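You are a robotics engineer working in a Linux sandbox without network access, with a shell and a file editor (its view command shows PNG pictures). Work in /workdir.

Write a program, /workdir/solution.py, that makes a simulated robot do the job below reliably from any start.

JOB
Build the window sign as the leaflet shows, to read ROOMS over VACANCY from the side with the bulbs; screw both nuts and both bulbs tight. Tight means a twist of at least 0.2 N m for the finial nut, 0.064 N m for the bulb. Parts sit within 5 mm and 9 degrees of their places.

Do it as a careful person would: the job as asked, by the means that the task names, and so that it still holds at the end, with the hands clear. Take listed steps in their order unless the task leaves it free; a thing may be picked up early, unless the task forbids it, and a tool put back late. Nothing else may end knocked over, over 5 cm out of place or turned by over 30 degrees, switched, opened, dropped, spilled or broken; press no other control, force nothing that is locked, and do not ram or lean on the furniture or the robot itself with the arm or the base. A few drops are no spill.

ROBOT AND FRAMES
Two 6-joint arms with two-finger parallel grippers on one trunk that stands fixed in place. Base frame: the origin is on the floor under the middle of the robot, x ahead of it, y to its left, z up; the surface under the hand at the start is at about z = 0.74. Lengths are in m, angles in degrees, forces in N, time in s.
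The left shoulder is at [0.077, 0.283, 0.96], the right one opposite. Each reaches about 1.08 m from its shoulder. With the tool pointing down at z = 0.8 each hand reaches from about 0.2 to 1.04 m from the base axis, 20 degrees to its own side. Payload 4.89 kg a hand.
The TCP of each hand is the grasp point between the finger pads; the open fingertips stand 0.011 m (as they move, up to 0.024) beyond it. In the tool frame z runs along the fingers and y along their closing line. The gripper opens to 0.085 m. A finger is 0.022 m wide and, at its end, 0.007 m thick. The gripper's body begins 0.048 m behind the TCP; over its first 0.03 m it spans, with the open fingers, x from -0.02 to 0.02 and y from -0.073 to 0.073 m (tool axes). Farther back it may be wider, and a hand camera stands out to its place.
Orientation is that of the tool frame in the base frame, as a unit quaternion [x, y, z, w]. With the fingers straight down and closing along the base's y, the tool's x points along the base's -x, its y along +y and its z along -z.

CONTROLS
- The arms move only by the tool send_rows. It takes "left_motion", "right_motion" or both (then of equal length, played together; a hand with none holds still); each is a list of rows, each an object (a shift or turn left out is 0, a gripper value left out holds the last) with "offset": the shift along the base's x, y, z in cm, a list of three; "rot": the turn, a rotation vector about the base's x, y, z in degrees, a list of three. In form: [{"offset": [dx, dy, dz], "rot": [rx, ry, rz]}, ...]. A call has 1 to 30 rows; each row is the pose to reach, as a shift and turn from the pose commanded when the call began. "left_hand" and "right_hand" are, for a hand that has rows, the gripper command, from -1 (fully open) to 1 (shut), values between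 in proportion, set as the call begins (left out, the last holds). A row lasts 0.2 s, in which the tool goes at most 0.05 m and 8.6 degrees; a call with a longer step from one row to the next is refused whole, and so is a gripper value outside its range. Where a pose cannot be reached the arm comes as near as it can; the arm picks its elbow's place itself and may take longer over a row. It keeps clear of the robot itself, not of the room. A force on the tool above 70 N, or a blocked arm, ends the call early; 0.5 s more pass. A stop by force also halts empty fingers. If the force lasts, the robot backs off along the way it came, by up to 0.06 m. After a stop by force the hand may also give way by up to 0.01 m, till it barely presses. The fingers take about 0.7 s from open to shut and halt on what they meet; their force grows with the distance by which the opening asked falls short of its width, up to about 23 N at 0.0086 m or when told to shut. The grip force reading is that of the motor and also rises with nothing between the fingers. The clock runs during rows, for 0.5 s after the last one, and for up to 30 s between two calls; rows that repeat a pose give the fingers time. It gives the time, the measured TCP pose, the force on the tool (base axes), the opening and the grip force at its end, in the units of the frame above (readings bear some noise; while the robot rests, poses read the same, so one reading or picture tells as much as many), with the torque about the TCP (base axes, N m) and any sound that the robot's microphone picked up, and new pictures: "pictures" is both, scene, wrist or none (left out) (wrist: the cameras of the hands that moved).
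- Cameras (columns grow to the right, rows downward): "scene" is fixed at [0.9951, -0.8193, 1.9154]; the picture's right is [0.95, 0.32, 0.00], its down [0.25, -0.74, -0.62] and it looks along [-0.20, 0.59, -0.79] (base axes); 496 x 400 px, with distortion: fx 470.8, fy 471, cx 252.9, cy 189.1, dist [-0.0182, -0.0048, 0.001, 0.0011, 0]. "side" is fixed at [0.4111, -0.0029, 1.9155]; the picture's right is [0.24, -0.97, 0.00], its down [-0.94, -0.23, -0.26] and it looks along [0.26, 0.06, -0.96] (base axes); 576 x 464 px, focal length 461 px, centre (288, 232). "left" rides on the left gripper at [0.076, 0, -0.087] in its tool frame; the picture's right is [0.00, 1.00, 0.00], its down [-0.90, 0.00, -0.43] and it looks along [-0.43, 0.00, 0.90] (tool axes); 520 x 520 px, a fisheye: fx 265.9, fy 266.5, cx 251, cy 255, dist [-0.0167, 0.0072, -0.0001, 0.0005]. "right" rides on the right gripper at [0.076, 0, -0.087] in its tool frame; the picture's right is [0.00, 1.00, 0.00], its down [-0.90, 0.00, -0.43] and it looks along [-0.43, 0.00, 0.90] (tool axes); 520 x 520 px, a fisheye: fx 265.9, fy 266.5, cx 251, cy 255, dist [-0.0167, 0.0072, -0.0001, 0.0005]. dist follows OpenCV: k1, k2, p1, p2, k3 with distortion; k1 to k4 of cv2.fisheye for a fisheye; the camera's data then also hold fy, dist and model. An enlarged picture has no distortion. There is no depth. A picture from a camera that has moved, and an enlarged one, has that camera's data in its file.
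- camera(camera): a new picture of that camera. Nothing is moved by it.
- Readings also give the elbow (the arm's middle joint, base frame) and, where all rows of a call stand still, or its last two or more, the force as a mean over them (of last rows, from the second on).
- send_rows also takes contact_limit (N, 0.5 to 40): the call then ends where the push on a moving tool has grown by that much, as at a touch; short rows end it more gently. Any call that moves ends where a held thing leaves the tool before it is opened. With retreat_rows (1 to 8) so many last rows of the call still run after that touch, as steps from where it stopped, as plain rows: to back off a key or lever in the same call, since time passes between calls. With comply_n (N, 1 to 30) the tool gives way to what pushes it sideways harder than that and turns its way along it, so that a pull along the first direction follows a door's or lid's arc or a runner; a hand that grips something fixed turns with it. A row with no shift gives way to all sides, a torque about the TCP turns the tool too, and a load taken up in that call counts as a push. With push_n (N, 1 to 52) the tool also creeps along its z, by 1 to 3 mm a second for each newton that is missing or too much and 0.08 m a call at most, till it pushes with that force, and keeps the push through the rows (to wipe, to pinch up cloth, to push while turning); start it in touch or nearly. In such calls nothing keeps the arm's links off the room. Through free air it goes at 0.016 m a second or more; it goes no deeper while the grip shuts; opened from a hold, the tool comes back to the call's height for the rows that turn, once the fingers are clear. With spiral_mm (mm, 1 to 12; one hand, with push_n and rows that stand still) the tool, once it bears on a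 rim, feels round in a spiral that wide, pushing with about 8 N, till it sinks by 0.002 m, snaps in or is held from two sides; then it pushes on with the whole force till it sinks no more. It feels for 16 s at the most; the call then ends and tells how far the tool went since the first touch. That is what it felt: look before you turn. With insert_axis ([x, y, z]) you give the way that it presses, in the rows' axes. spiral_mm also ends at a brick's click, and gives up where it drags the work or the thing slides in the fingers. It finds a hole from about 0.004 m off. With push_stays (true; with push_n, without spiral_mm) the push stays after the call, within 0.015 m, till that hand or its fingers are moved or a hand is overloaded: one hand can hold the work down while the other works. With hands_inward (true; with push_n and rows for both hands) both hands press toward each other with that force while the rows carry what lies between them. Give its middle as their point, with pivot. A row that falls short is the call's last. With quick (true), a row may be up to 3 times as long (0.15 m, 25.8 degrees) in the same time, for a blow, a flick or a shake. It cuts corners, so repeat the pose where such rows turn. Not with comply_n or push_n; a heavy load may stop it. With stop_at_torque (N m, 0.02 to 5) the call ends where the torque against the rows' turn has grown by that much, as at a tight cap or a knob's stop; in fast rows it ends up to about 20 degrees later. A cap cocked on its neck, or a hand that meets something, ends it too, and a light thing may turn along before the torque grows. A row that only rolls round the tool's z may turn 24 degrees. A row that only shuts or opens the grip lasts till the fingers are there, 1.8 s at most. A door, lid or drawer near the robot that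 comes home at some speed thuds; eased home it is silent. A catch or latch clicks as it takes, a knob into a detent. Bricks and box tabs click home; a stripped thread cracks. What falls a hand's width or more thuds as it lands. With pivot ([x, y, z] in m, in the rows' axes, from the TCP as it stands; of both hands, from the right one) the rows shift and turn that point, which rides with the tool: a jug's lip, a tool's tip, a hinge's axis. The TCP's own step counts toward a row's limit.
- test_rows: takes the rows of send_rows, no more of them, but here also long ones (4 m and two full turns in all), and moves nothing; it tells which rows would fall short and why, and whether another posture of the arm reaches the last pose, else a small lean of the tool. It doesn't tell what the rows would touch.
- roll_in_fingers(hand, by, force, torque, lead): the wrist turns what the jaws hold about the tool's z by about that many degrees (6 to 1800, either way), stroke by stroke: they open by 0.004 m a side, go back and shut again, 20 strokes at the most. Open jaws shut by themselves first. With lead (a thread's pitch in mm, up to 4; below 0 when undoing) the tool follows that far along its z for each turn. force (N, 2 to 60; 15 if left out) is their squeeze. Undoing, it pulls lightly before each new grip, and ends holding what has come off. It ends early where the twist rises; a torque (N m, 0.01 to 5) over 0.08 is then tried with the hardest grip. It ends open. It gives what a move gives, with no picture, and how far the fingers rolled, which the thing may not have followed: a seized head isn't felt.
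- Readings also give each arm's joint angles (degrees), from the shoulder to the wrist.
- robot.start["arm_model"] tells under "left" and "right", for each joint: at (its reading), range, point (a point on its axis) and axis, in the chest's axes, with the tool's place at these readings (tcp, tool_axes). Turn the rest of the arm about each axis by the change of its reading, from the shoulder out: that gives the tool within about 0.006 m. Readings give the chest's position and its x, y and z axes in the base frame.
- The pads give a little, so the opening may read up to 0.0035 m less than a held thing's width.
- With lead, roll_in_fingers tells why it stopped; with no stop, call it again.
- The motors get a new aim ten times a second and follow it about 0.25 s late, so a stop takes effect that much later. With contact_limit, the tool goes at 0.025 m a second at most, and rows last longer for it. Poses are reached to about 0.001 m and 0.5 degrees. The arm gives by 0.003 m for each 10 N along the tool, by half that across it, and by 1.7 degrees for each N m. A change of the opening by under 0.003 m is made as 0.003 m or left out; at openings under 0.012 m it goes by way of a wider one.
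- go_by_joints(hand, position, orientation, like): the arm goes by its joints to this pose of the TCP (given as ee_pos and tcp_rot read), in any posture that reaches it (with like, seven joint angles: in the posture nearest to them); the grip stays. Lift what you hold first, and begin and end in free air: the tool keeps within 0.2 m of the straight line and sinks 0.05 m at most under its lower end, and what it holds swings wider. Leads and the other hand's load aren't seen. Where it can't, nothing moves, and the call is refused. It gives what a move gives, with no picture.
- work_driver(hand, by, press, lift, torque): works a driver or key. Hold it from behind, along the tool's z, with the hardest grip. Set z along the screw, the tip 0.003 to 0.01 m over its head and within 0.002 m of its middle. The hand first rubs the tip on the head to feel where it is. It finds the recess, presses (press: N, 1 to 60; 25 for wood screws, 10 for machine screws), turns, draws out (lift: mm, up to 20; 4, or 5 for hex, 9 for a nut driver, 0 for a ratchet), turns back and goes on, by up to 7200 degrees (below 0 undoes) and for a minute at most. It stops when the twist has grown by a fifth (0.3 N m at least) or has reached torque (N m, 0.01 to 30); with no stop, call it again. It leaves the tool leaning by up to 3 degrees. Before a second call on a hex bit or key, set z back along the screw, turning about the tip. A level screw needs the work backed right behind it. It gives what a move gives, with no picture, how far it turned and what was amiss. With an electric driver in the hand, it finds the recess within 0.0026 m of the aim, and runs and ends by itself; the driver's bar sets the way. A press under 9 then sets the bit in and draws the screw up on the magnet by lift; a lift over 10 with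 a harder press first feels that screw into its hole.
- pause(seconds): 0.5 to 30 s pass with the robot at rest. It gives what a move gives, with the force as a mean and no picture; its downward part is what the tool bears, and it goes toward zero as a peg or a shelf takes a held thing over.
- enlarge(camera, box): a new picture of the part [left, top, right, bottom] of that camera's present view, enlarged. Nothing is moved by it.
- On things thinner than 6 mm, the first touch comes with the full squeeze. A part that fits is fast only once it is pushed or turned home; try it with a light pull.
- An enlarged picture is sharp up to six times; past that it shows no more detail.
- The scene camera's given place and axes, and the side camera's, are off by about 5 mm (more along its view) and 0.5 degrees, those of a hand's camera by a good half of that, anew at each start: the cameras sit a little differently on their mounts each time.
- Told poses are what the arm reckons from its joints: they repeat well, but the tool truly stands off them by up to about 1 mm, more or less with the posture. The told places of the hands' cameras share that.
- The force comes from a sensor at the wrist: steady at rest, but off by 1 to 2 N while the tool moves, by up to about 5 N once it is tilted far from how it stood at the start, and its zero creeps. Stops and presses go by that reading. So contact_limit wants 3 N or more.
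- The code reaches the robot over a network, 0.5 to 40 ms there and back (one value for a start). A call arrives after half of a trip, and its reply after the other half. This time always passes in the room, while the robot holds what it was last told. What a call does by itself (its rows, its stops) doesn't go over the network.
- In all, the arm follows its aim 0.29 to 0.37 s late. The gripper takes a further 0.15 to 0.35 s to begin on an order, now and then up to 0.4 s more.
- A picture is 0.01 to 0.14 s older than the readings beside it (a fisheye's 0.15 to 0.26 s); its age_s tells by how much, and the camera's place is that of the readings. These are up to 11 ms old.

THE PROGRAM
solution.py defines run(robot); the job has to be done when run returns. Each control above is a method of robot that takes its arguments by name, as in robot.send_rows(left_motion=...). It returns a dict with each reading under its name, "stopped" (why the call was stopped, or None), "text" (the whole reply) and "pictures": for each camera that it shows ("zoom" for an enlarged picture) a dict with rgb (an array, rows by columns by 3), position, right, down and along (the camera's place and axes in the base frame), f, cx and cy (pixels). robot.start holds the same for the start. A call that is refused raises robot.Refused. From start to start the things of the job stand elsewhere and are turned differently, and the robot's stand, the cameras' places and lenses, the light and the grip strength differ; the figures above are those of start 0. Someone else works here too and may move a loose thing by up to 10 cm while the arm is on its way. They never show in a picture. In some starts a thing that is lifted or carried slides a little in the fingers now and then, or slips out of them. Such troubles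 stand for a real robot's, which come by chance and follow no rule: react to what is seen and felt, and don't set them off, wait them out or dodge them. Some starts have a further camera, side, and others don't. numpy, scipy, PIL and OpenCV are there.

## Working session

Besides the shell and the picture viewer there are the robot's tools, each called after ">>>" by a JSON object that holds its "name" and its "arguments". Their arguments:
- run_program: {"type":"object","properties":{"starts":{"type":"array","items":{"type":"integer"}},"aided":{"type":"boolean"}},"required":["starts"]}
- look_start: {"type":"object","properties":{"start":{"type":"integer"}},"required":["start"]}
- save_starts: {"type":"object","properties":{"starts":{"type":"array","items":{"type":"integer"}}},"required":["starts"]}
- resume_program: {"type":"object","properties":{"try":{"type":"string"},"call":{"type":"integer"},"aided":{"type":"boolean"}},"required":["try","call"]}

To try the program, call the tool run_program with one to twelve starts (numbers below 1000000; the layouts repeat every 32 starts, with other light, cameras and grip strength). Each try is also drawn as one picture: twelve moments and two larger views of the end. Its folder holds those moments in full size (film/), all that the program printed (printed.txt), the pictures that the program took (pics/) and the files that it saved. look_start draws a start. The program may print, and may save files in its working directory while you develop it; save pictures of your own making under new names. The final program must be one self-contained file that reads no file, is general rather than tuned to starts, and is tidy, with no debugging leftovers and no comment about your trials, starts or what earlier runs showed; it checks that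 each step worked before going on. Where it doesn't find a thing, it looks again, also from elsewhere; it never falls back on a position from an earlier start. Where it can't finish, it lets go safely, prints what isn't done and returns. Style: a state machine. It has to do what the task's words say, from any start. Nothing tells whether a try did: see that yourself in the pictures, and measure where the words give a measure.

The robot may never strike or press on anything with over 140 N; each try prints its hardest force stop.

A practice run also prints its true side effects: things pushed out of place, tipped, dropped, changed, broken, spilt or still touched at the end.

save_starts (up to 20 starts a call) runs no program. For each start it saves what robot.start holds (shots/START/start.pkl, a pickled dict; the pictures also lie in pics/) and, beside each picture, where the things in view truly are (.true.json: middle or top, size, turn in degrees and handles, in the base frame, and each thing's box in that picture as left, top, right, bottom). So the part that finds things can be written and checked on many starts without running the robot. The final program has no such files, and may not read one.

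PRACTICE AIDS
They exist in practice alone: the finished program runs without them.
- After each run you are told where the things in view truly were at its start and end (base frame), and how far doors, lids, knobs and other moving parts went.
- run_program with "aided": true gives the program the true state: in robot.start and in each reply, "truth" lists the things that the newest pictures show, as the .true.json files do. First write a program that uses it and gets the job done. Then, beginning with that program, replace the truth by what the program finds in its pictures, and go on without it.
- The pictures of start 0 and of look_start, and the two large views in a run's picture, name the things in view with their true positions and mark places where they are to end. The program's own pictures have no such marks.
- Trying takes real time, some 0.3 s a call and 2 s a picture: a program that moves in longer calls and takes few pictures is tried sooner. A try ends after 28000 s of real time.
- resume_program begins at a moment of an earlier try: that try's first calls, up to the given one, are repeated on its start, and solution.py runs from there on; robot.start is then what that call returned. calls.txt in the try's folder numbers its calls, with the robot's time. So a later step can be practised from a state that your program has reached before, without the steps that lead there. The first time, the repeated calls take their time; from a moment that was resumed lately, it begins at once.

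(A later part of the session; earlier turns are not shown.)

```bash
    def station(self, seat, foot):
        """Where the TCP is while it screws the seat's part down."""
        thread = THREADS[seat.kind]
        return carry(foot, seat.pose[:3, 3] + (thread.tips + tip_reach(thread.width)) * Z)

    def open_seats(self, part):
        return [seat for seat in self.seats if seat.kind == part.kind and not seat.part and seat.letter == part.letter]

    # Planning

    def ways(self, kind, start, goals, things):
        """The cheapest move of a thing from a pose into one of the seats, with that seat."""
        space, options = Space(things), []
        for arm in self.arms:
            taking = Holds(arm, kind, start, grips(kind), space)
            for seat in goals:
                leaving = Holds(arm, kind, self.seat_pose(seat), grips(kind), space, ENTRY[kind] + 20)
                options.append((best_move(taking, leaving), seat))
        return min((option for option in options if option[0]), key=lambda option: option[0].cost, default=(None, None))

    def way_aside(self, part, seats=(), reserved=(), rests=None):
        """A move of the part to a clear spot from which, if seats are given, it can go into one of them."""
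        things, options = self.but(part), grips(part.kind)
        space, clear = Space(things), Space(things + list(reserved))
        taking = [Holds(arm, part.kind, part.pose, options, space) for arm in self.arms]
        seating = [Holds(arm, part.kind, self.seat_pose(seat), options, space, ENTRY[part.kind] + 20)
                   for arm in self.arms for seat in seats]
        found = []
        for rest in rests or [resting(part.kind, 92 * X if part.kind == 'bulb' else 0 * X)]:
            for pose in free_poses(rest, part.kind, clear, self.table, part.middle):
                there = {arm: Holds(arm, part.kind, pose, options, space) for arm in self.arms}
                first = cheapest(best_move(holds, there[holds.arm]) for holds in taking)
                second = first and cheapest(best_move(there[holds.arm], holds) for holds in seating)
                if second or first and not seats:
                    found.append(first._replace(cost=first.cost + (second.cost if second else 0)))
                if len(found) >= 8:
                    break
        return cheapest(found)

    def clear_away(self, bodies, keep=()):
        """Plan to take a loose part out of the room that these solids need; gives the next state or None."""
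        body = Solids.join(bodies)
        reserved = [Thing('pillar', frame((x, y, TABLE))) for x, y, z in body.corners if z < ABOVE_LOOSE_THINGS + 20]
        for part in self.movable(*keep):
            if body.distance(part.hull).min() < HAND_ROOM + 6:
                self.move = self.way_aside(part, reserved=reserved)
                if self.move:
                    self.part, self.seat, self.sightings = part, None, self.close_look(part)
                    return self.pick
        return None

    def movable(self, *kept):
        """The loose parts of the sign; a tile that stands in a rack is left alone."""
        return [thing for thing in self.but(*kept) if thing.kind in ENTRY and not thing.seat and not self.is_racked(thing)]

    def is_racked(self, thing):
        racks = solids_of(self.all('rack'))
        return thing.kind == 'tile' and abs(thing.pose[2, 2]) > 0.95 and racks.distance(thing.hull).min() < -4

    def close_look(self, part, views=()):
        """Fit a loose part to a close picture and read it; gives all the pictures of it."""
        views, flat = list(views), part.kind in ('tile', 'board')
        for side in (-1, 1) if flat else (0,):
            toward = Z + (0.8 * side * part.pose[:3, 1] * (1, 1, 0) if flat else (-0.35, 0.2, 0))
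            views += self.views(part.hull, [toward], 230 + part.shape.radius)
            self.refit(part, views)
            if part.kind == 'tile':
                letter = read_tile(part, views, self.cover(part))
                part.letter = letter or part.letter
                if letter:
                    break
            elif part.kind == 'board' and read_board(part, views, self.cover(part)):
                break
        return views

    def refit(self, part, views):
        standing = abs(part.pose[2, 2]) > 0.999
        pose, _ = fit(part.shape, part.pose, views, self.cover(part), (9, 9, 0.7, 0.02, 0.02, 9) if standing else (9, 9, 2, 3, 3, 9))
        agreement = match(part.shape, pose, views[-1:], self.cover(part))
        dbg('  refit', part.kind, part.middle, carry(pose, part.shape.middle) - part.middle, turn_of(pose @ inverse(part.pose)), agreement)
        if agreement < 0.35:
            raise Setback(f'the {part.kind} is not where it was')
        part.pose = pose

    # States

    def take_stock(self):
        """Survey the table until everything that is needed has been found."""
        if self.surveys == 4:
            raise GiveUp('not found: ' + ', '.join(self.short()))
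        views = self.survey(70 * self.surveys)
        self.surveys += 1
        if self.table is None:
            for arm in self.arms:
                arm.lens.learn_cast([view for view in views if view.lens is arm.lens])
            self.table = table_top(views)
        self.restock(views, *self.table, ('foot', 'leaflet'))
        if not self.all('foot'):
            return self.take_stock
        if not self.calibrated:
            for arm in self.arms[::-1]:
                self.calibrate(arm, views)
            self.calibrated = True
        self.restock(views, *self.table)
        for tile in self.all('tile'):
            if not tile.seat and not tile.letter:
                read_tile(tile, views, self.cover(tile))
        return self.choose

    def choose(self):
        """Take up the first step of the leaflet that is not done."""
        if self.short():
            return self.take_stock
        waiting = next(([seat for seat in step if not seat.done] for step in self.steps
                        if not all(seat.done for seat in step)), None)
        if not waiting:
            return self.check_sign
        if not self.within_reach(self.foot.pose, 16):
            return self.draw_foot
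        self.seat = next((seat for seat in waiting if seat.part), None)
        if self.seat:
            return self.tighten
        parts = [part for part in self.all(waiting[0].kind) if not part.seat and (not part.letter or self.open_seats(part))]
        if not parts:
            raise GiveUp(f'no part is left for the {waiting[0]}')
        self.part = min(parts, key=lambda part: (part.setbacks + 2.5 * self.is_racked(part), part.middle[0]))
        return self.examine

    def within_reach(self, foot, bend):
        """Whether an upright hand comes to every thread of a foot at this pose, with the elbow still so bent."""
        tools = [frame(self.station(seat, foot) + HOVER * Z, tool_rotation(0)) for seat in self.seats if seat.kind in THREADS]
        return all(any((arm.solve(tool) or [0])[0] > bend for arm in self.arms) for tool in tools)

    def draw_foot(self):
        """Slide the foot toward the robot by as little as brings its threads within reach."""
        foot, loose = self.foot, self.movable()
        riding = [thing for thing in self.things if thing.seat]
        fixed, others = Space(self.but(foot, *loose, *riding)), Space(self.but(foot, *riding))
        options = []
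        for shift in grid(np.arange(-120, 1, 5), np.arange(-90, 91, 10), [0]):
            if self.within_reach(shifted(foot.pose, shift), 22):
                path = Solids.join([Solids(foot.solids.rows[:1]).moved(frame(share * shift)) for share in (0.3, 0.65, 1)])
                if path.distance(fixed.points).min() > 8:
                    blockers = sum(path.distance(part.hull).min() < HAND_ROOM + 6 for part in loose)
                    options.append((length(shift) + 40 * blockers, shift, path))
        for _, shift, path in sorted(options, key=lambda option: option[0]):
            move = cheapest(best_move(*(Holds(arm, 'foot', pose, grips('foot'), others)
                                        for pose in (foot.pose, shifted(foot.pose, shift)))) for arm in self.arms)
            if move:
                dbg('  shift', shift, move.arm.name)
                self.part, self.seat, self.move = foot, None, move
                self.sightings = self.review(foot.middle)
                return self.clear_away([path]) or self.pick
        raise GiveUp('the foot cannot be brought within reach')

    def examine(self):
        """Look at the chosen part and its neighbours."""
        views = self.review(self.part.middle)
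        if self.part not in self.things:
            return self.choose
        self.sightings = self.close_look(self.part, views)
        return self.plan

    def plan(self):
        """Find a way into a seat: straight, by way of a clear spot, or after moving what is in the way."""
        part = self.part
        seats = self.open_seats(part)
        if part.letter and not seats:
            return self.choose
        self.move, self.seat = self.ways(part.kind, part.pose, seats, self.but(part))
        if not self.move:
            self.move = self.way_aside(part, seats)
        if self.move:
            dbg('  plan', self.move.arm.name, str(self.seat), self.move.cost, 'pick', yaw_and_lean(self.move.start @ self.move.grip.tool), 'place', self.move.goal[:3, 3], yaw_and_lean(self.move.goal @ self.move.grip.tool), carry(self.move.grip.tool, tip_reach(self.move.grip.width) * Z))
            return self.pick
        move, _ = self.ways(part.kind, part.pose, seats, self.but(part, *self.movable()))
        if move:
            state = self.clear_away([open_hand(move.grip.width).moved(pose @ move.grip.tool)
                                     for pose in (move.start, move.goal)], [part])
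            if state:
                return state
        self.move = self.way_aside(part, rests=FALLEN[part.kind][::3])
        if not self.move:
            raise Setback(f'the {part.kind} cannot be reached')
        return self.pick

    def pick(self):
        """Look once more from just above the part, then close the fingers on it."""
        part, arm, grip = self.part, self.move.arm, self.move.grip
        part.pose = min(twins(part.kind, part.pose), key=lambda pose: length(turn_of(pose @ inverse(self.move.start))))
        self.use(arm)
        self.travel(arm, shifted(part.pose @ grip.tool, HOVER * Z), grip.width + FINGER_ROOM)
        self.refit(part, self.sightings + [arm.look(part.hull)])
        tool = part.pose @ grip.tool
        self.go(arm, shifted(tool, 0.6 * HOVER * Z))
        self.go(arm, tool, rest=1, contact_limit=8)
        arm.grip(0)
        dbg('  shut', arm.width, arm.pose[:3, 3] - tool[:3, 3], arm.reading('force'), arm.reading('grasp_force'))
        if not grip.width - 4 < arm.width < grip.width + 2.5:
            arm.grip(grip.width + FINGER_ROOM)
            raise Setback(f'the fingers missed the {part.kind}')
        if part.kind == 'foot':
            return self.slide
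        arm.load, arm.grasp = part, inverse(grip.tool)
        self.go(arm, shifted(tool, 20 * Z), step=7)
        self.go(arm, shifted(tool, HOVER * Z), rest=2)
        self.regard(arm)
        self.goal = self.move.goal
        return self.deliver

    def slide(self):
        arm, foot = self.move.arm, self.foot
        before = arm.pose
        stopped = arm.move(shifted(arm.aim, (self.move.goal[:3, 3] - foot.pose[:3, 3]) * (1, 1, 0)), step=5, rest=2, contact_limit=30)
        arm.grip(self.move.grip.width + FINGER_ROOM)
        self.shift_foot(shifted(foot.pose, (arm.pose[:3, 3] - before[:3, 3]) * (1, 1, 0)))
        self.go(arm, shifted(arm.aim, HOVER * Z))
        views = self.views(foot.hull, [(-0.4, 0.4, 1), (-0.4, -0.4, 1)], 430)
        moved, quality = confirm('foot', foot.pose, views, self.but(foot))
        dbg('  slid', moved.pose[:3, 3] - foot.pose[:3, 3], heading(moved.pose[:, 0]), quality, stopped)
        if stopped or quality < 0.35:
            raise Setback(stopped or 'the foot did not follow the hand')
        self.shift_foot(moved.pose)
        return self.choose

    def deliver(self):
        """Bring the part over its seat or, failing that, over a clear spot, as it now lies in the fingers."""
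        arm = next(arm for arm in self.arms if arm.load)
        part, space = arm.load, self.space()
        held = [Grip(inverse(arm.grasp), self.move.grip.width, 0)]
        self.use(arm)
        if self.seat:
            cost, self.goal = Holds(arm, part.kind, self.seat_pose(self.seat), held, space, ENTRY[part.kind] + 20).best(0)
            if cost < np.inf:
                return self.insert
            self.seat = None
        spots = (pose for rest in FALLEN[part.kind][::3] for pose in free_poses(rest, part.kind, space, self.table, part.middle))
        for pose in itertools.chain([] if self.goal is None else [self.goal], spots):
            cost, self.goal = Holds(arm, part.kind, pose, held, space).best(0)
            if cost < np.inf and space.gap(part.shape.solids, pose) > 10:
                return self.set_down
        raise GiveUp(f'there is nowhere to put the {part.kind}')

    def release(self, arm, rise=HOVER):
        part = arm.load
        part.pose, arm.load = arm.pose @ arm.grasp, None
        arm.grip(self.move.grip.width + FINGER_ROOM - 2)
        self.go(arm, shifted(arm.aim, 20 * Z), step=10)
        self.go(arm, shifted(arm.aim, (rise - 20) * Z), rest=2)

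    def set_down(self):
        arm, part = self.arm, self.part
        self.travel(arm, shifted(self.goal @ inverse(arm.grasp), HOVER * Z))
        self.regard(arm)
        tool = self.goal @ inverse(arm.grasp)
        self.go(arm, shifted(tool, 12 * Z))
        arm.move(shifted(tool, -1 * Z), step=2, contact_limit=3)
        self.release(arm)
        part.pose, part.setbacks = self.goal, part.setbacks - 0.5
        self.review(part.middle)
        return self.choose

    def insert(self):
        """Line the part up with its seat by sight, and lower it in gently."""
        arm, part, seat = self.arm, self.part, self.seat
        base, entry = self.base(seat), ENTRY[part.kind] - LOOSE.get(part.kind, 0)
        on_base, views = inverse(base.pose) @ self.goal, []

        def tool(height):
            return shifted(base.pose @ on_base @ inverse(arm.grasp), height * Z)

        def sight():
            mouth = carry(base.pose @ on_base, entry * Z)
            views.append(self.regard(arm, mouth + grid((-35, 35), (-35, 35), (0,))))
            self.sight(base, mouth, views[:1] + views[1:][-2:])
            return inverse(base.pose @ on_base) @ part.pose

        self.travel(arm, tool(entry + next((rise for rise in (80, 60, 40) if arm.solve(tool(entry + rise))), 20)))
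        sight()
        for peck in PECKS:
            self.square(arm, tool(entry + 6), 0.15 if part.shape.radius > 60 else 1.0)
            sight()
            error = (base.pose @ on_base)[:3, 3] - part.pose[:3, 3]
            along = unit(np.cross(arm.aim[:3, 1], Z))
            error += peck[0] * along + peck[1] * np.cross(Z, along)
            dbg('  peck', peck, error)
            bottom = shifted(arm.aim, error + 0.3 * Z)
            self.go(arm, shifted(bottom, (entry + 2.5) * Z), rest=1)
            if self.lower(arm, bottom, entry):
                self.release(arm)
                return self.inspect
            self.go(arm, shifted(bottom, (entry + 8) * Z), step=5)
        self.seat = self.goal = None
        raise Setback(f'the {part.kind} does not go into its seat')

    def square(self, arm, tool, within):
        """Come to a pose, anew until the hand's yaw is within so much of it."""
        for attempt in range(8):
            if attempt:
                self.go(arm, nudged(tool, np.r_[4 * Z, 1.5 * Z], tool[:3, 3]))
            self.go(arm, tool, rest=3)
            if abs(turn_of(arm.pose @ inverse(tool))[2]) < within:
                break

    def lower(self, arm, bottom, entry):
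        """Lower the load, giving way to what it rubs on; tells whether it has gone into its seat."""
        rest = arm.reading('force')
        for _ in range(6):
            stopped = arm.move(bottom, step=2 if entry < 40 else 4, rest=2, contact_limit=6)
            if arm.width < self.move.grip.width - 4:
                raise Setback(stopped or 'the part has left the fingers')
            left = arm.pose[2, 3] - bottom[2, 3]
            dbg('  lowered', left, arm.reading('force') - rest, stopped and stopped[30:70])
            if left < 1.5:
                break
            if left > entry - 2.5:
                return False
            push = (arm.reading('force') - rest) * (1, 1, 0)
            bottom = shifted(bottom, unit(push) * min(0.2 * length(push), 1.0))
            self.go(arm, shifted(bottom, (left + 1) * Z), rest=1)
        self.regard(arm)
        lowest = arm.load.shape.hull[arm.load.shape.hull[:, 2] < 2]
        heights = carry(arm.load.pose, lowest)[:, 2] - self.seat_pose(self.seat)[2, 3] - lowest[:, 2]
        dbg('  heights', heights.min(), heights.max())
        return heights.max() < entry - 2

    def gauge(self, seat, part, views):
        """The part's pose from pictures of its seat, its height over its final place, and whether it sits true."""
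        final = shifted(self.seat_pose(seat), -LOOSE.get(seat.kind, 0) * Z)
        guess = scan(part.shape, final, views, self.cover(part), grid([0], [0], np.arange(-2, ENTRY[seat.kind] + 3, 0.7)), [0 * Z])
        pose, agreement = fit(part.shape, guess, views, self.cover(part), (1, 1, 3, 3, 3, 1), (2.5, 1.5, 1, 0.7, 0.5))
        off, tilt = carry(inverse(final) @ pose, part.shape.middle) - part.shape.middle, angle(pose[:3, 2], Z)
        dbg('  gauge', str(seat), off, turn_of(inverse(final) @ pose), agreement)
        if agreement < 0.35:
            return None, np.inf, False
        ends = carry(inverse(final) @ pose, part.shape.hull) - part.shape.hull
        return pose, off[2], length(off[:2]) < 4 and tilt < 7 and ends[:, 2].max() < off[2] + 2.5

    def seat_views(self, seat, count=1):
        pose = self.seat_pose(seat)
        hull, front = carry(pose, SHAPES[seat.kind].hull), -self.foot.pose[:3, 1]
        towards = [Z + 0.8 * turn(bearing * Z) @ front * np.sign(-front[0]) for bearing in (20, -50)[:count]]
        return self.views(hull, towards, 230 + SHAPES[seat.kind].radius, 30)

    def inspect(self):
        """See that the part that was let go sits in its seat."""
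        part, seat = self.part, self.seat
        views = [self.arm.look(part.hull, 25)] + self.seat_views(seat)
        pose, height, true = self.gauge(seat, part, views)
        if not true or height > LOOSE.get(seat.kind, 0) + 2:
            if pose is None:
                self.things.remove(part)
            else:
                part.pose = pose
            raise Setback(f'the {seat} does not sit')
        part.pose, part.seat, seat.part, seat.done = pose, seat, part, seat.kind not in THREADS
        return self.choose

    def tighten(self):
        """Screw the part in the seat down until it is tight."""
        seat, part, thread = self.seat, self.seat.part, THREADS[self.seat.kind]
        self.part = part
        station = self.station(seat, self.foot.pose)
        for things in (self.but(part), self.but(part, *self.movable())):
            yaws, arm = max(((turning_room(arm, station, thread.width, Space(things)), arm) for arm in self.arms),
                            key=lambda option: (len(option[0]), station[1] * option[1].side))
            if len(yaws) >= 8:
                break
        sweep = [open_hand(thread.width).moved(frame(station, tool_rotation(yaw))) for yaw in yaws]
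        if len(yaws) < 6 or Space(self.but(part)).gap(Solids.join(sweep), frame()) < 3:
            state = self.clear_away(sweep)
            if not state:
                raise Setback(f'there is no room to turn the {seat}')
            return state
        self.use(arm)
        self.travel(arm, frame(station + HOVER * Z, tool_rotation(yaws[0])), thread.width + FINGER_ROOM)
        self.sight(self.foot, station, [arm.look(part.middle, 55)])
        start = frame(self.station(seat, self.foot.pose), tool_rotation(yaws[0]))
        self.go(arm, start, rest=1, contact_limit=8)
        stroke, rolled, reply = yaws[0] - yaws[-1] - 30, 0.0, {'stopped': None}
        dbg('  screw', arm.name, yaws[0], yaws[-1])
        while not reply['stopped'] and rolled < 360 * (LOOSE[seat.kind] / thread.pitch + 2.5):
            reply = arm.call('roll_in_fingers', hand=arm.name, by=stroke, force=15, torque=thread.torque, lead=thread.pitch)
            arm.aim, rolled = arm.pose, rolled + max(reply['fingers rolled'], 20)
            if reply['stopped']: dbg('  rolled', rolled, reply['fingers rolled'], reply['stopped'], arm.width, arm.pose[:3, 3] - start[:3, 3], yaw_and_lean(arm.pose))
            self.go(arm, start, width=thread.width + FINGER_ROOM)
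        self.go(arm, shifted(start, HOVER * Z), step=15, rest=2)
        views = [arm.look(part.middle, 45)] + self.seat_views(seat)
        self.sight(self.foot, station, views)
        pose, height, true = self.gauge(seat, part, views)
        if not true or height > 1.5 or 'torque asked' not in (reply['stopped'] or ''):
            raise Setback(f'the {seat} is not tight yet')
        part.pose, seat.done = pose, True
        return self.choose

    def recover(self):
        """Get the hand clear, and look afresh at the place where it went wrong."""
        arm = self.arm
        arm.aim, place = arm.pose, arm.pose[:3, 3]
        if self.part:
            self.part.setbacks += 1
        if arm.load and arm.width < self.move.grip.width - 4:
            self.things.remove(arm.load)
            arm.load = None
        elif not arm.load and self.part:
            place = self.part.middle
        if not arm.load and arm.width < 20:
            arm.grip(30)
        if not self.calibrated:
            return self.take_stock
        self.review(place, thorough=True)
        return self.deliver if arm.load else self.choose

    def check_sign(self):
        """Look over the finished sign, then take the hands away."""
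        for arm in self.arms:
            self.park(arm)
        return None

    def stop(self):
        """Put down what is held, and take the hands away."""
        for arm in self.arms:
            try:
                if arm.load:
                    self.seat = self.goal = None
                    self.deliver()()
                self.park(arm)
            except (Setback, GiveUp) as trouble:
                print(f'The {arm.name} hand stays where it is: {trouble}')


def run(robot):
    job = Job(robot)
    try:
        job.run(job.take_stock)
    except (GiveUp, robot.Refused) as reason:
        print(f'Stopping: {reason}')
        job.stop()
    undone = [str(seat) for seat in job.seats if not seat.done]
    print('Not done: ' + ', '.join(undone) if undone else 'The sign is built.')
E
cat > dev/wrap.py <<'E'


# ---- dev wrapper
import pickle, time, traceback, os
np.set_printoptions(precision=2, suppress=True, linewidth=250)
_LOG=[];_T0=time.time()
def _fmt(a):
    if isinstance(a,(float,np.floating)): return f'{a:.2f}'
    if isinstance(a,(tuple,list)): return '('+','.join(_fmt(b) for b in a)+')'
    if isinstance(a,np.ndarray): return _fmt(a.item()) if a.ndim==0 else '['+' '.join(f'{b:.2f}'.rstrip('0').rstrip('.') for b in a.ravel())+']'
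    return str(a)
def dbg(*a):
    with open('log.txt','a') as f: f.write(' '.join(_fmt(b) for b in a)+'\n')
_print=print
def print(*a):
    dbg('!!',*a);_print(f'[{_Count.n}]',*[str(b)[:150] for b in a])
class _Count:
    n=0;pics=0
    def __init__(s,robot): s.__dict__['r']=robot
    def __getattr__(s,k):
        v=getattr(s.r,k)
        if k in('start','Refused'): return v
        def f(**kw):
            _Count.n+=1
            if k=='enlarge': _Count.pics+=1
            r=v(**kw)
            if 'sound' in r.get('text','') or 'thud' in r.get('text',''): dbg('  SOUND',[l for l in r['text'].split('\n') if 'sound' in l or 'thud' in l])
            return r
        return f
class _Pk(pickle.Pickler):
    def persistent_id(s,o):
        if isinstance(o,_Count): return ('robot',)
        if isinstance(o,Shape): return ('shape',[k for k in SHAPES if SHAPES[k] is o][0])
        if isinstance(o,View): return ('view',)
    def reducer_override(s,o):
        if isinstance(o,type) and o.__name__ in _CL: return (str,(o.__name__,))
        if type(o).__name__ in _CL and not isinstance(o,type): return (_id,(0,))
        return NotImplemented
_CL=()
def _dump(job,state):
    ix=lambda t:job.things.index(t) if t in job.things else None
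    sx=lambda s:job.seats.index(s) if s else None
    m=job.move
    return dict(state=state.__name__,things=[(t.kind,t.pose,t.letter,sx(t.seat),t.setbacks) for t in job.things],seats=[(ix(s.part),s.done) for s in job.seats],
      arms=[(a.lens.mount,a.lens.cast,a.aim,ix(a.load),a.grasp) for a in job.arms],arm=job.arms.index(job.arm),table=job.table,part=ix(job.part),seat=sx(job.seat),
      move=m and (m.cost,job.arms.index(m.arm),m.start,tuple(m.grip),m.goal),
      plain={k:v for k,v in job.__dict__.items() if k in('goal','surveys','setbacks','calibrated')},readings={k:v for k,v in job.arm.readings.items() if k not in('pictures',)})
def _load(job,d):
    job.things=[]
    for k,p,l,s,n in d['things']:
        t=Thing(k,p);t.letter,t.seat,t.setbacks=l,None if s is None else job.seats[s],n;job.things.append(t)
    th=lambda i:None if i is None else job.things[i]
    for s,(p,dn) in zip(job.seats,d['seats']): s.part,s.done=th(p),dn
    for a,(m,c,aim,l,g) in zip(job.arms,d['arms']): a.lens.mount,a.lens.cast,a.aim,a.load,a.grasp=m,c,aim,th(l),g
    job.arm,job.table,job.part,job.seat=job.arms[d['arm']],d['table'],th(d['part']),None if d['seat'] is None else job.seats[d['seat']]
    m=d['move'];job.move=m and Move(m[0],job.arms[m[1]],m[2],Grip(*m[3]),m[4]);job.__dict__.update(d['plain'])
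    return getattr(job,d['state'])
_STATES={}
class _Halt(Exception): pass
def dbg_state(job,state):
    dbg(f'@{_Count.n} p{_Count.pics} t{job.arm.readings["time_s"]:.0f} r{time.time()-_T0:.0f}',state.__name__,job.part.kind if job.part else '',job.part.letter or '' if job.part else '')
    _STATES[_Count.n]=_dump(job,state);pickle.dump(_STATES,open('states.pkl','wb'))
    if HALT and HALT(job,state.__name__): raise _Halt
_run=run
def run(robot):
    robot=_Count(robot)
    try:
        if not RESUME:
            pickle.dump(robot.start,open('start.pkl','wb'));_run(robot)
        else:
            folder,call=RESUME;d=pickle.load(open(f'/workdir/runs/{folder}/states.pkl','rb'))[call];_Count.n=call
            st=pickle.load(open(f'/workdir/runs/{folder}/start.pkl','rb'));pickle.dump(st,open('start.pkl','wb'))
            robot.start.update({**st,**d['readings']})
            job=Job(robot);state=_load(job,d)
            (EXPERIMENT or Job.run)(job,state);print('done',[str(s) for s in job.seats if not s.done])
    except _Halt: print('halted')
    _print('real',round(time.time()-_T0),'calls',_Count.n,'pics',_Count.pics)
E
python - <<'E'
s=open('/workdir/dev/wrap.py').read()
s=s.replace(s[s.index('class _Pk('):s.index('def _dump(')],'');open('/workdir/dev/wrap.py','w').write(s)
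E
cat > build.py <<'E'
"""build.py final | dev [folder call] [-h 'halt expr'] [-x experiment.py]"""
import sys,glob,re
src=''.join(open(f).read() for f in sorted(glob.glob('/workdir/src/*.py')))
a=sys.argv[1:]
def opt(k):
    if k in a: i=a.index(k);v=a[i+1];del a[i:i+2];return v
h,x=opt('-h'),opt('-x')
if a[0]=='final':
    src=''.join(l for l in src.splitlines(True) if 'dbg(' not in l and 'dbg_state(' not in l and '# dev' not in l)
else:
    src+=open('/workdir/dev/wrap.py').read()+f"\nRESUME={(a[1],int(a[2])) if len(a)>1 else None}\nHALT={'lambda job,state:'+h if h else None}\nEXPERIMENT=None\n"+(open(x).read() if x else '')
compile(src,'solution.py','exec');open('/workdir/solution.py','w').write(src)
E
sed -i 's/^import glob,pickle,sys,time$/import glob,pickle,sys,time\ndef dbg(*a):\n    if VERBOSE: print(*a)\nVERBOSE=False/' dv.py
sed -i 's/^        first = agreement$/        first = agreement  # dev/' src/h_job.py
cat > dev/p1.py <<'E'
exec(open('dev/sv.py').read())
class R: pass
def job_of(s):
    r=R();r.start=pickle.load(open(f'shots/{s%32}/start.pkl','rb'));job=Job(r)
    K,M=pickle.load(open(f'/tmp/K{s}.pkl','rb'));job.things=[Thing(*k) for k in K];job.table=(np.array([480,-650]),np.array([1150,650]))
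    T=true_things(s)
    for t in job.things:
        if t.kind in('tile','board'):
            u=min((u for u in T if u.kind==t.kind),key=lambda u:length(u.centre-t.middle))
            if length(u.centre-t.middle)<9: t.letter=u.letter;t.pose=u.pose
    return job
if __name__=='__main__':
  for k in PINCHES: t=time.time();print(k,len(grips(k)),round(time.time()-t,1),end='; ')
  for s in map(int,sys.argv[1:]):
    job=job_of(s);print('\n==',s,job.within_reach(job.foot.pose,16))
    for seat in job.seats:
        t=time.time()
        part=[p for p in job.all(seat.kind) if not p.seat and p.letter==seat.letter][0]
        m,se=job.ways(part.kind,part.pose,[seat],job.but(part));tag=''
        if not m: m=job.way_aside(part,[seat]);tag='VIA'
        if m:
            f=lambda p:'%d/%d'%(yaw_and_lean(p@m.grip.tool)[0],length(yaw_and_lean(p@m.grip.tool)[1]))
            print(f'{seat}:{tag}{m.arm.name[0]} c{m.cost:.0f} {f(m.start)}>{f(m.goal)} {time.time()-t:.0f}s',end='; ')
        else: print(f'{seat}: NONE {time.time()-t:.0f}s',end='; ')
        part.pose=job.foot.pose@seat.pose;part.seat=seat;seat.part=part
        if seat.kind in THREADS:
            print([(lambda y:(y[0],y[-1]) if y else None)(turning_room(a,job.station(seat,job.foot.pose),25,Space(job.but(part)))) for a in job.arms],end='; ')
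E
python dev/p1.py 32 33 34 35 > /tmp/o1 2>&1 & python dev/p1.py 36 37 38 39 40 > /tmp/o2 2>&1; wait; cat /tmp/o1 /tmp/o2
```

```text
tile 384 0.2; bulb 96 0.0; pillar 96 0.1; nut 96 0.0; rail 96 0.3; board 96 0.3; foot 28 0.7; 
== 32 True
left bulb:r c56 -91/48>31/44 0s; [(50, -60), None]; right bulb:r c56 45/33>91/60 0s; [(50, -60), (50, -60)]; tile V:l c2 0/0>88/0 0s; tile A:l c2 2/0>88/0 0s; tile C:l c2 15/0>-91/0 0s; tile A:l c16 46/0>-91/0 0s; tile N:l c3 112/0>-91/0 0s; tile C:l c2 -43/0>-91/0 0s; tile Y:l c20 38/0>-91/0 0s; left pillar:l c14 -15/0>61/0 3s; right pillar:r c28 -113/14>-73/14 2s; rail:l c2 -86/0>-91/0 0s; left nut:r c41 35/15>31/14 0s; [(360, 220), None]; right nut:r c13 144/0>91/0 1s; [None, (360, 220)]; board:r c4 -71/0>-91/0 0s; 
== 33 True
left bulb:r c57 2/32>157/59 0s; [(60, -50), None]; right bulb:r c87 124/33>7/59 0s; [(60, -50), (60, -50)]; tile V:l c3 94/0>-88/0 0s; tile A:l c2 15/0>91/0 0s; tile C:l c2 9/0>91/0 0s; tile A:l c2 5/0>91/0 0s; tile N:r c2 70/0>91/0 0s; tile C:l c2 -66/0>-88/0 0s; tile Y:l c3 -78/0>-88/0 0s; left pillar:l c21 -54/0>67/0 3s; right pillar:r c15 4/0>67/0 2s; rail:l c3 -80/0>-88/0 0s; left nut:l c10 -44/0>-7/0 0s; [(360, 220), None]; right nut:l c10 -52/0>-82/0 0s; [(360, 220), (360, 220)]; board:r c2 64/0>91/0 0s; 
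== 34 True
left bulb:r c61 -53/33>95/59 0s; [None, (50, -60)]; right bulb:l c105 -92/35>50/60 0s; [(50, -60), (50, -60)]; tile V:l c1 14/0>-92/0 0s; tile A:l c13 -20/0>-92/0 0s; tile C:l c1 4/0>-92/0 0s; tile A:l c2 -72/0>-92/0 0s; tile N:r c3 7/0>87/0 0s; tile C:l c4 -70/0>87/0 0s; tile Y:l c2 -1/0>87/0 0s; left pillar:r c16 7/0>-69/0 2s; right pillar:l c15 -42/0>-69/0 2s; rail:l c4 -92/0>-92/0 0s; left nut:r c10 8/0>5/0 0s; [(360, 220), (360, 220)]; right nut:r c10 26/0>80/0 0s; [(360, 220), (190, 50)]; board:r c3 -97/0>87/0 0s; 
== 35 True
left bulb:r c56 -91/48>25/44 0s; [(50, -60), (50, -60)]; right bulb:r c55 15/32>85/60 0s; [None, (50, -60)]; tile V:l c3 -54/0>85/0 0s; tile A:VIAl c62 -44/14>90/14 0s; tile C:l c14 -23/0>85/0 0s; tile A:r c3 -9/0>-94/0 0s; tile N:l c24 90/14>85/15 0s; tile C:VIAl c83 -158/0>0/0 1s; tile Y:l c55 -16/29>85/30 0s; left pillar:r c35 -14/15>-109/14 2s; right pillar:r c16 0/0>55/0 1s; rail:r c3 89/0>85/0 0s; left nut:l c10 -28/0>-94/0 0s; [(360, 220), None]; right nut:r c10 19/0>85/0 0s; [None, (360, 220)]; board:r c3 84/0>85/0 0s; tile 384 0.2; bulb 96 0.1; pillar 96 0.1; nut 96 0.0; rail 96 0.3; board 96 0.3; foot 28 0.7; 
== 36 True
left bulb:r c57 -47/33>157/59 0s; [(50, -60), None]; right bulb:r c56 50/33>97/59 0s; [(50, -60), (50, -60)]; tile V:l c2 12/0>-90/0 0s; tile A:l c2 -18/0>89/0 0s; tile C:l c2 18/0>-90/0 0s; tile A:l c2 -18/0>-90/0 0s; tile N:l c2 -26/0>-90/0 0s; tile C:l c3 -16/0>89/0 0s; tile Y:r c2 0/0>89/0 0s; left pillar:l c16 -48/0>-67/0 3s; right pillar:r c16 -16/0>67/0 2s; rail:r c3 93/0>89/0 0s; left nut:l c13 -33/0>-7/0 0s; [(360, 220), None]; right nut:r c10 -6/0>7/0 0s; [None, (360, 220)]; board:r c3 76/0>89/0 0s; 
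== 37 True
left bulb:r c55 -21/48>17/44 0s; [(50, -50), None]; right bulb:l c58 29/48>-27/44 0s; [(50, -50), (50, -50)]; tile V:l c3 -87/0>-90/0 0s; tile A:l c8 -102/0>-90/0 0s; tile C:l c3 -56/0>89/0 0s; tile A:r c2 75/0>89/0 0s; tile N:l c3 -22/0>89/0 0s; tile C:l c3 -43/0>89/0 0s; tile Y:l c2 0/0>89/0 0s; left pillar:l c40 106/30>77/30 3s; right pillar:r c28 -110/14>-72/14 2s; rail:r c2 85/0>89/0 0s; left nut:l c10 -36/0>-87/0 0s; [(360, 220), None]; right nut:r c10 -21/0>92/0 0s; [None, (360, 220)]; board:r c6 82/0>89/0 0s; 
== 38 True
left bulb:r c60 13/33>-34/60 0s; [(50, -60), None]; right bulb:r c62 117/33>85/60 0s; [None, (50, -60)]; tile V:l c2 22/0>-92/0 0s; tile A:l c6 60/0>87/0 0s; tile C:r c12 95/0>87/0 0s; tile A:r c3 -52/0>87/0 0s; tile N:l c57 -51/29>87/30 0s; tile C:r c27 46/14>-92/15 0s; tile Y:l c75 -16/45>87/45 0s; left pillar:l c33 -59/15>-64/15 2s; right pillar:r c14 1/0>-64/0 3s; rail:r c4 89/0>87/0 0s; left nut:l c44 -43/15>-34/15 1s; [(360, 220), None]; right nut:r c53 -139/30>85/30 0s; [None, (360, 220)]; board:r c10 94/0>87/0 0s; 
== 39 True
left bulb:r c56 -90/48>28/45 0s; [(50, -50), (50, -50)]; right bulb:r c57 92/33>88/60 0s; [None, (50, -50)]; tile V:l c54 128/14>89/15 0s; tile A:l c37 92/14>-90/14 0s; tile C:r c2 23/0>-90/0 0s; tile A:VIAl c51 127/29>89/29 0s; tile N:r c2 34/0>-90/0 0s; tile C:l c60 -2/30>-90/30 0s; tile Y:l c67 -76/45>89/45 0s; left pillar:r c46 -97/30>-91/29 2s; right pillar:r c16 0/0>-61/0 1s; rail:r c3 87/0>89/0 0s; left nut:l c10 -20/0>-91/0 1s; [(360, 220), None]; right nut:r c16 149/0>88/0 0s; [None, (360, 220)]; board:r c3 -76/0>-90/0 0s; 
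== 40 True
left bulb:r c60 -64/33>-28/60 0s; [(50, -60), (50, -60)]; right bulb:r c89 41/35>-13/60 0s; [None, (50, -60)]; tile V:r c2 62/0>88/0 0s; tile A:l c12 -79/0>-91/0 0s; tile C:l c23 -113/14>88/15 0s; tile A:r c29 -75/29>-91/29 0s; tile N:r c3 -7/0>-91/0 0s; tile C:r c3 -9/0>-91/0 0s; tile Y:r c76 -164/45>88/45 0s; left pillar:r c27 -9/14>-88/14 2s; right pillar:r c14 16/0>61/0 3s; rail:r c3 87/0>88/0 0s; left nut:r c29 -36/15>-88/14 0s; [(360, 220), None]; right nut:r c10 -11/0>1/0 0s; [None, (360, 220)]; board:r c3 74/0>88/0 0s; 
```

```bash
cd /workdir && ls && wc -l src/*.py dev/*.py && cat build.py && cat dev/wrap.py
```

```text
build.py
dev
dv.py
pics
runs
sheet.py
shots
solution.py
src
start0
tr.py
zs.py
   144 src/a_geometry.py
   243 src/b_shapes.py
   240 src/c_fit.py
   251 src/d_search.py
   124 src/e_motion.py
    87 src/f_space.py
   131 src/g_plan.py
   691 src/h_job.py
    68 dev/base.py
    30 dev/c1.py
    18 dev/c2.py
    37 dev/dims.py
    35 dev/e1.py
    27 dev/e10.py
    17 dev/e11.py
    22 dev/e12.py
    15 dev/e2.py
    31 dev/e3.py
    49 dev/e4.py
    18 dev/e5.py
    39 dev/e6.py
    15 dev/e7.py
    25 dev/e8.py
    19 dev/e9.py
    97 dev/lib.py
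    17 dev/m1.py
    11 dev/m2.py
    11 dev/m3.py
    60 dev/m4.py
    21 dev/m5.py
    27 dev/m6.py
    27 dev/p1.py
    20 dev/s1.py
    13 dev/s2.py
     9 dev/s3.py
    14 dev/s4.py
    17 dev/sv.py
    67 dev/wrap.py
  2787 total
"""build.py final | dev [folder call] [-h 'halt expr'] [-x experiment.py]"""
import sys,glob,re
src=''.join(open(f).read() for f in sorted(glob.glob('/workdir/src/*.py')))
a=sys.argv[1:]
def opt(k):
    if k in a: i=a.index(k);v=a[i+1];del a[i:i+2];return v
h,x=opt('-h'),opt('-x')
if a[0]=='final':
    src=''.join(l for l in src.splitlines(True) if 'dbg(' not in l and 'dbg_state(' not in l and '# dev' not in l)
else:
    src+=open('/workdir/dev/wrap.py').read()+f"\nRESUME={(a[1],int(a[2])) if len(a)>1 else None}\nHALT={'lambda job,state:'+h if h else None}\nEXPERIMENT=None\n"+(open(x).read() if x else '')
compile(src,'solution.py','exec');open('/workdir/solution.py','w').write(src)


# ---- dev wrapper
import pickle, time, traceback, os
np.set_printoptions(precision=2, suppress=True, linewidth=250)
_LOG=[];_T0=time.time()
def _fmt(a):
    if isinstance(a,(float,np.floating)): return f'{a:.2f}'
    if isinstance(a,(tuple,list)): return '('+','.join(_fmt(b) for b in a)+')'
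    if isinstance(a,np.ndarray): return _fmt(a.item()) if a.ndim==0 else '['+' '.join(f'{b:.2f}'.rstrip('0').rstrip('.') for b in a.ravel())+']'
    return str(a)
def dbg(*a):
    with open('log.txt','a') as f: f.write(' '.join(_fmt(b) for b in a)+'\n')
_print=print
def print(*a):
    dbg('!!',*a);_print(f'[{_Count.n}]',*[str(b)[:150] for b in a])
class _Count:
    n=0;pics=0
    def __init__(s,robot): s.__dict__['r']=robot
    def __getattr__(s,k):
        v=getattr(s.r,k)
        if k in('start','Refused'): return v
        def f(**kw):
            _Count.n+=1
            if k=='enlarge': _Count.pics+=1
            r=v(**kw)
            if 'sound' in r.get('text','') or 'thud' in r.get('text',''): dbg('  SOUND',[l for l in r['text'].split('\n') if 'sound' in l or 'thud' in l])
            return r
        return f
def _dump(job,state):
    ix=lambda t:job.things.index(t) if t in job.things else None
    sx=lambda s:job.seats.index(s) if s else None
    m=job.move
    return dict(state=state.__name__,things=[(t.kind,t.pose,t.letter,sx(t.seat),t.setbacks) for t in job.things],seats=[(ix(s.part),s.done) for s in job.seats],
      arms=[(a.lens.mount,a.lens.cast,a.aim,ix(a.load),a.grasp) for a in job.arms],arm=job.arms.index(job.arm),table=job.table,part=ix(job.part),seat=sx(job.seat),
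      move=m and (m.cost,job.arms.index(m.arm),m.start,tuple(m.grip),m.goal),
      plain={k:v for k,v in job.__dict__.items() if k in('goal','surveys','setbacks','calibrated')},readings={k:v for k,v in job.arm.readings.items() if k not in('pictures',)})
def _load(job,d):
    job.things=[]
    for k,p,l,s,n in d['things']:
        t=Thing(k,p);t.letter,t.seat,t.setbacks=l,None if s is None else job.seats[s],n;job.things.append(t)
    th=lambda i:None if i is None else job.things[i]
    for s,(p,dn) in zip(job.seats,d['seats']): s.part,s.done=th(p),dn
    for a,(m,c,aim,l,g) in zip(job.arms,d['arms']): a.lens.mount,a.lens.cast,a.aim,a.load,a.grasp=m,c,aim,th(l),g
    job.arm,job.table,job.part,job.seat=job.arms[d['arm']],d['table'],th(d['part']),None if d['seat'] is None else job.seats[d['seat']]
    m=d['move'];job.move=m and Move(m[0],job.arms[m[1]],m[2],Grip(*m[3]),m[4]);job.__dict__.update(d['plain'])
    return getattr(job,d['state'])
_STATES={}
class _Halt(Exception): pass
def dbg_state(job,state):
    dbg(f'@{_Count.n} p{_Count.pics} t{job.arm.readings["time_s"]:.0f} r{time.time()-_T0:.0f}',state.__name__,job.part.kind if job.part else '',job.part.letter or '' if job.part else '')
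    _STATES[_Count.n]=_dump(job,state);pickle.dump(_STATES,open('states.pkl','wb'))
    if HALT and HALT(job,state.__name__): raise _Halt
_run=run
def run(robot):
    robot=_Count(robot)
    try:
        if not RESUME:
            pickle.dump(robot.start,open('start.pkl','wb'));_run(robot)
        else:
            folder,call=RESUME;d=pickle.load(open(f'/workdir/runs/{folder}/states.pkl','rb'))[call];_Count.n=call
            st=pickle.load(open(f'/workdir/runs/{folder}/start.pkl','rb'));pickle.dump(st,open('start.pkl','wb'))
            robot.start.update({**st,**d['readings']})
            job=Job(robot);state=_load(job,d)
            (EXPERIMENT or Job.run)(job,state);print('done',[str(s) for s in job.seats if not s.done])
    except _Halt: print('halted')
    _print('real',round(time.time()-_T0),'calls',_Count.n,'pics',_Count.pics)
```

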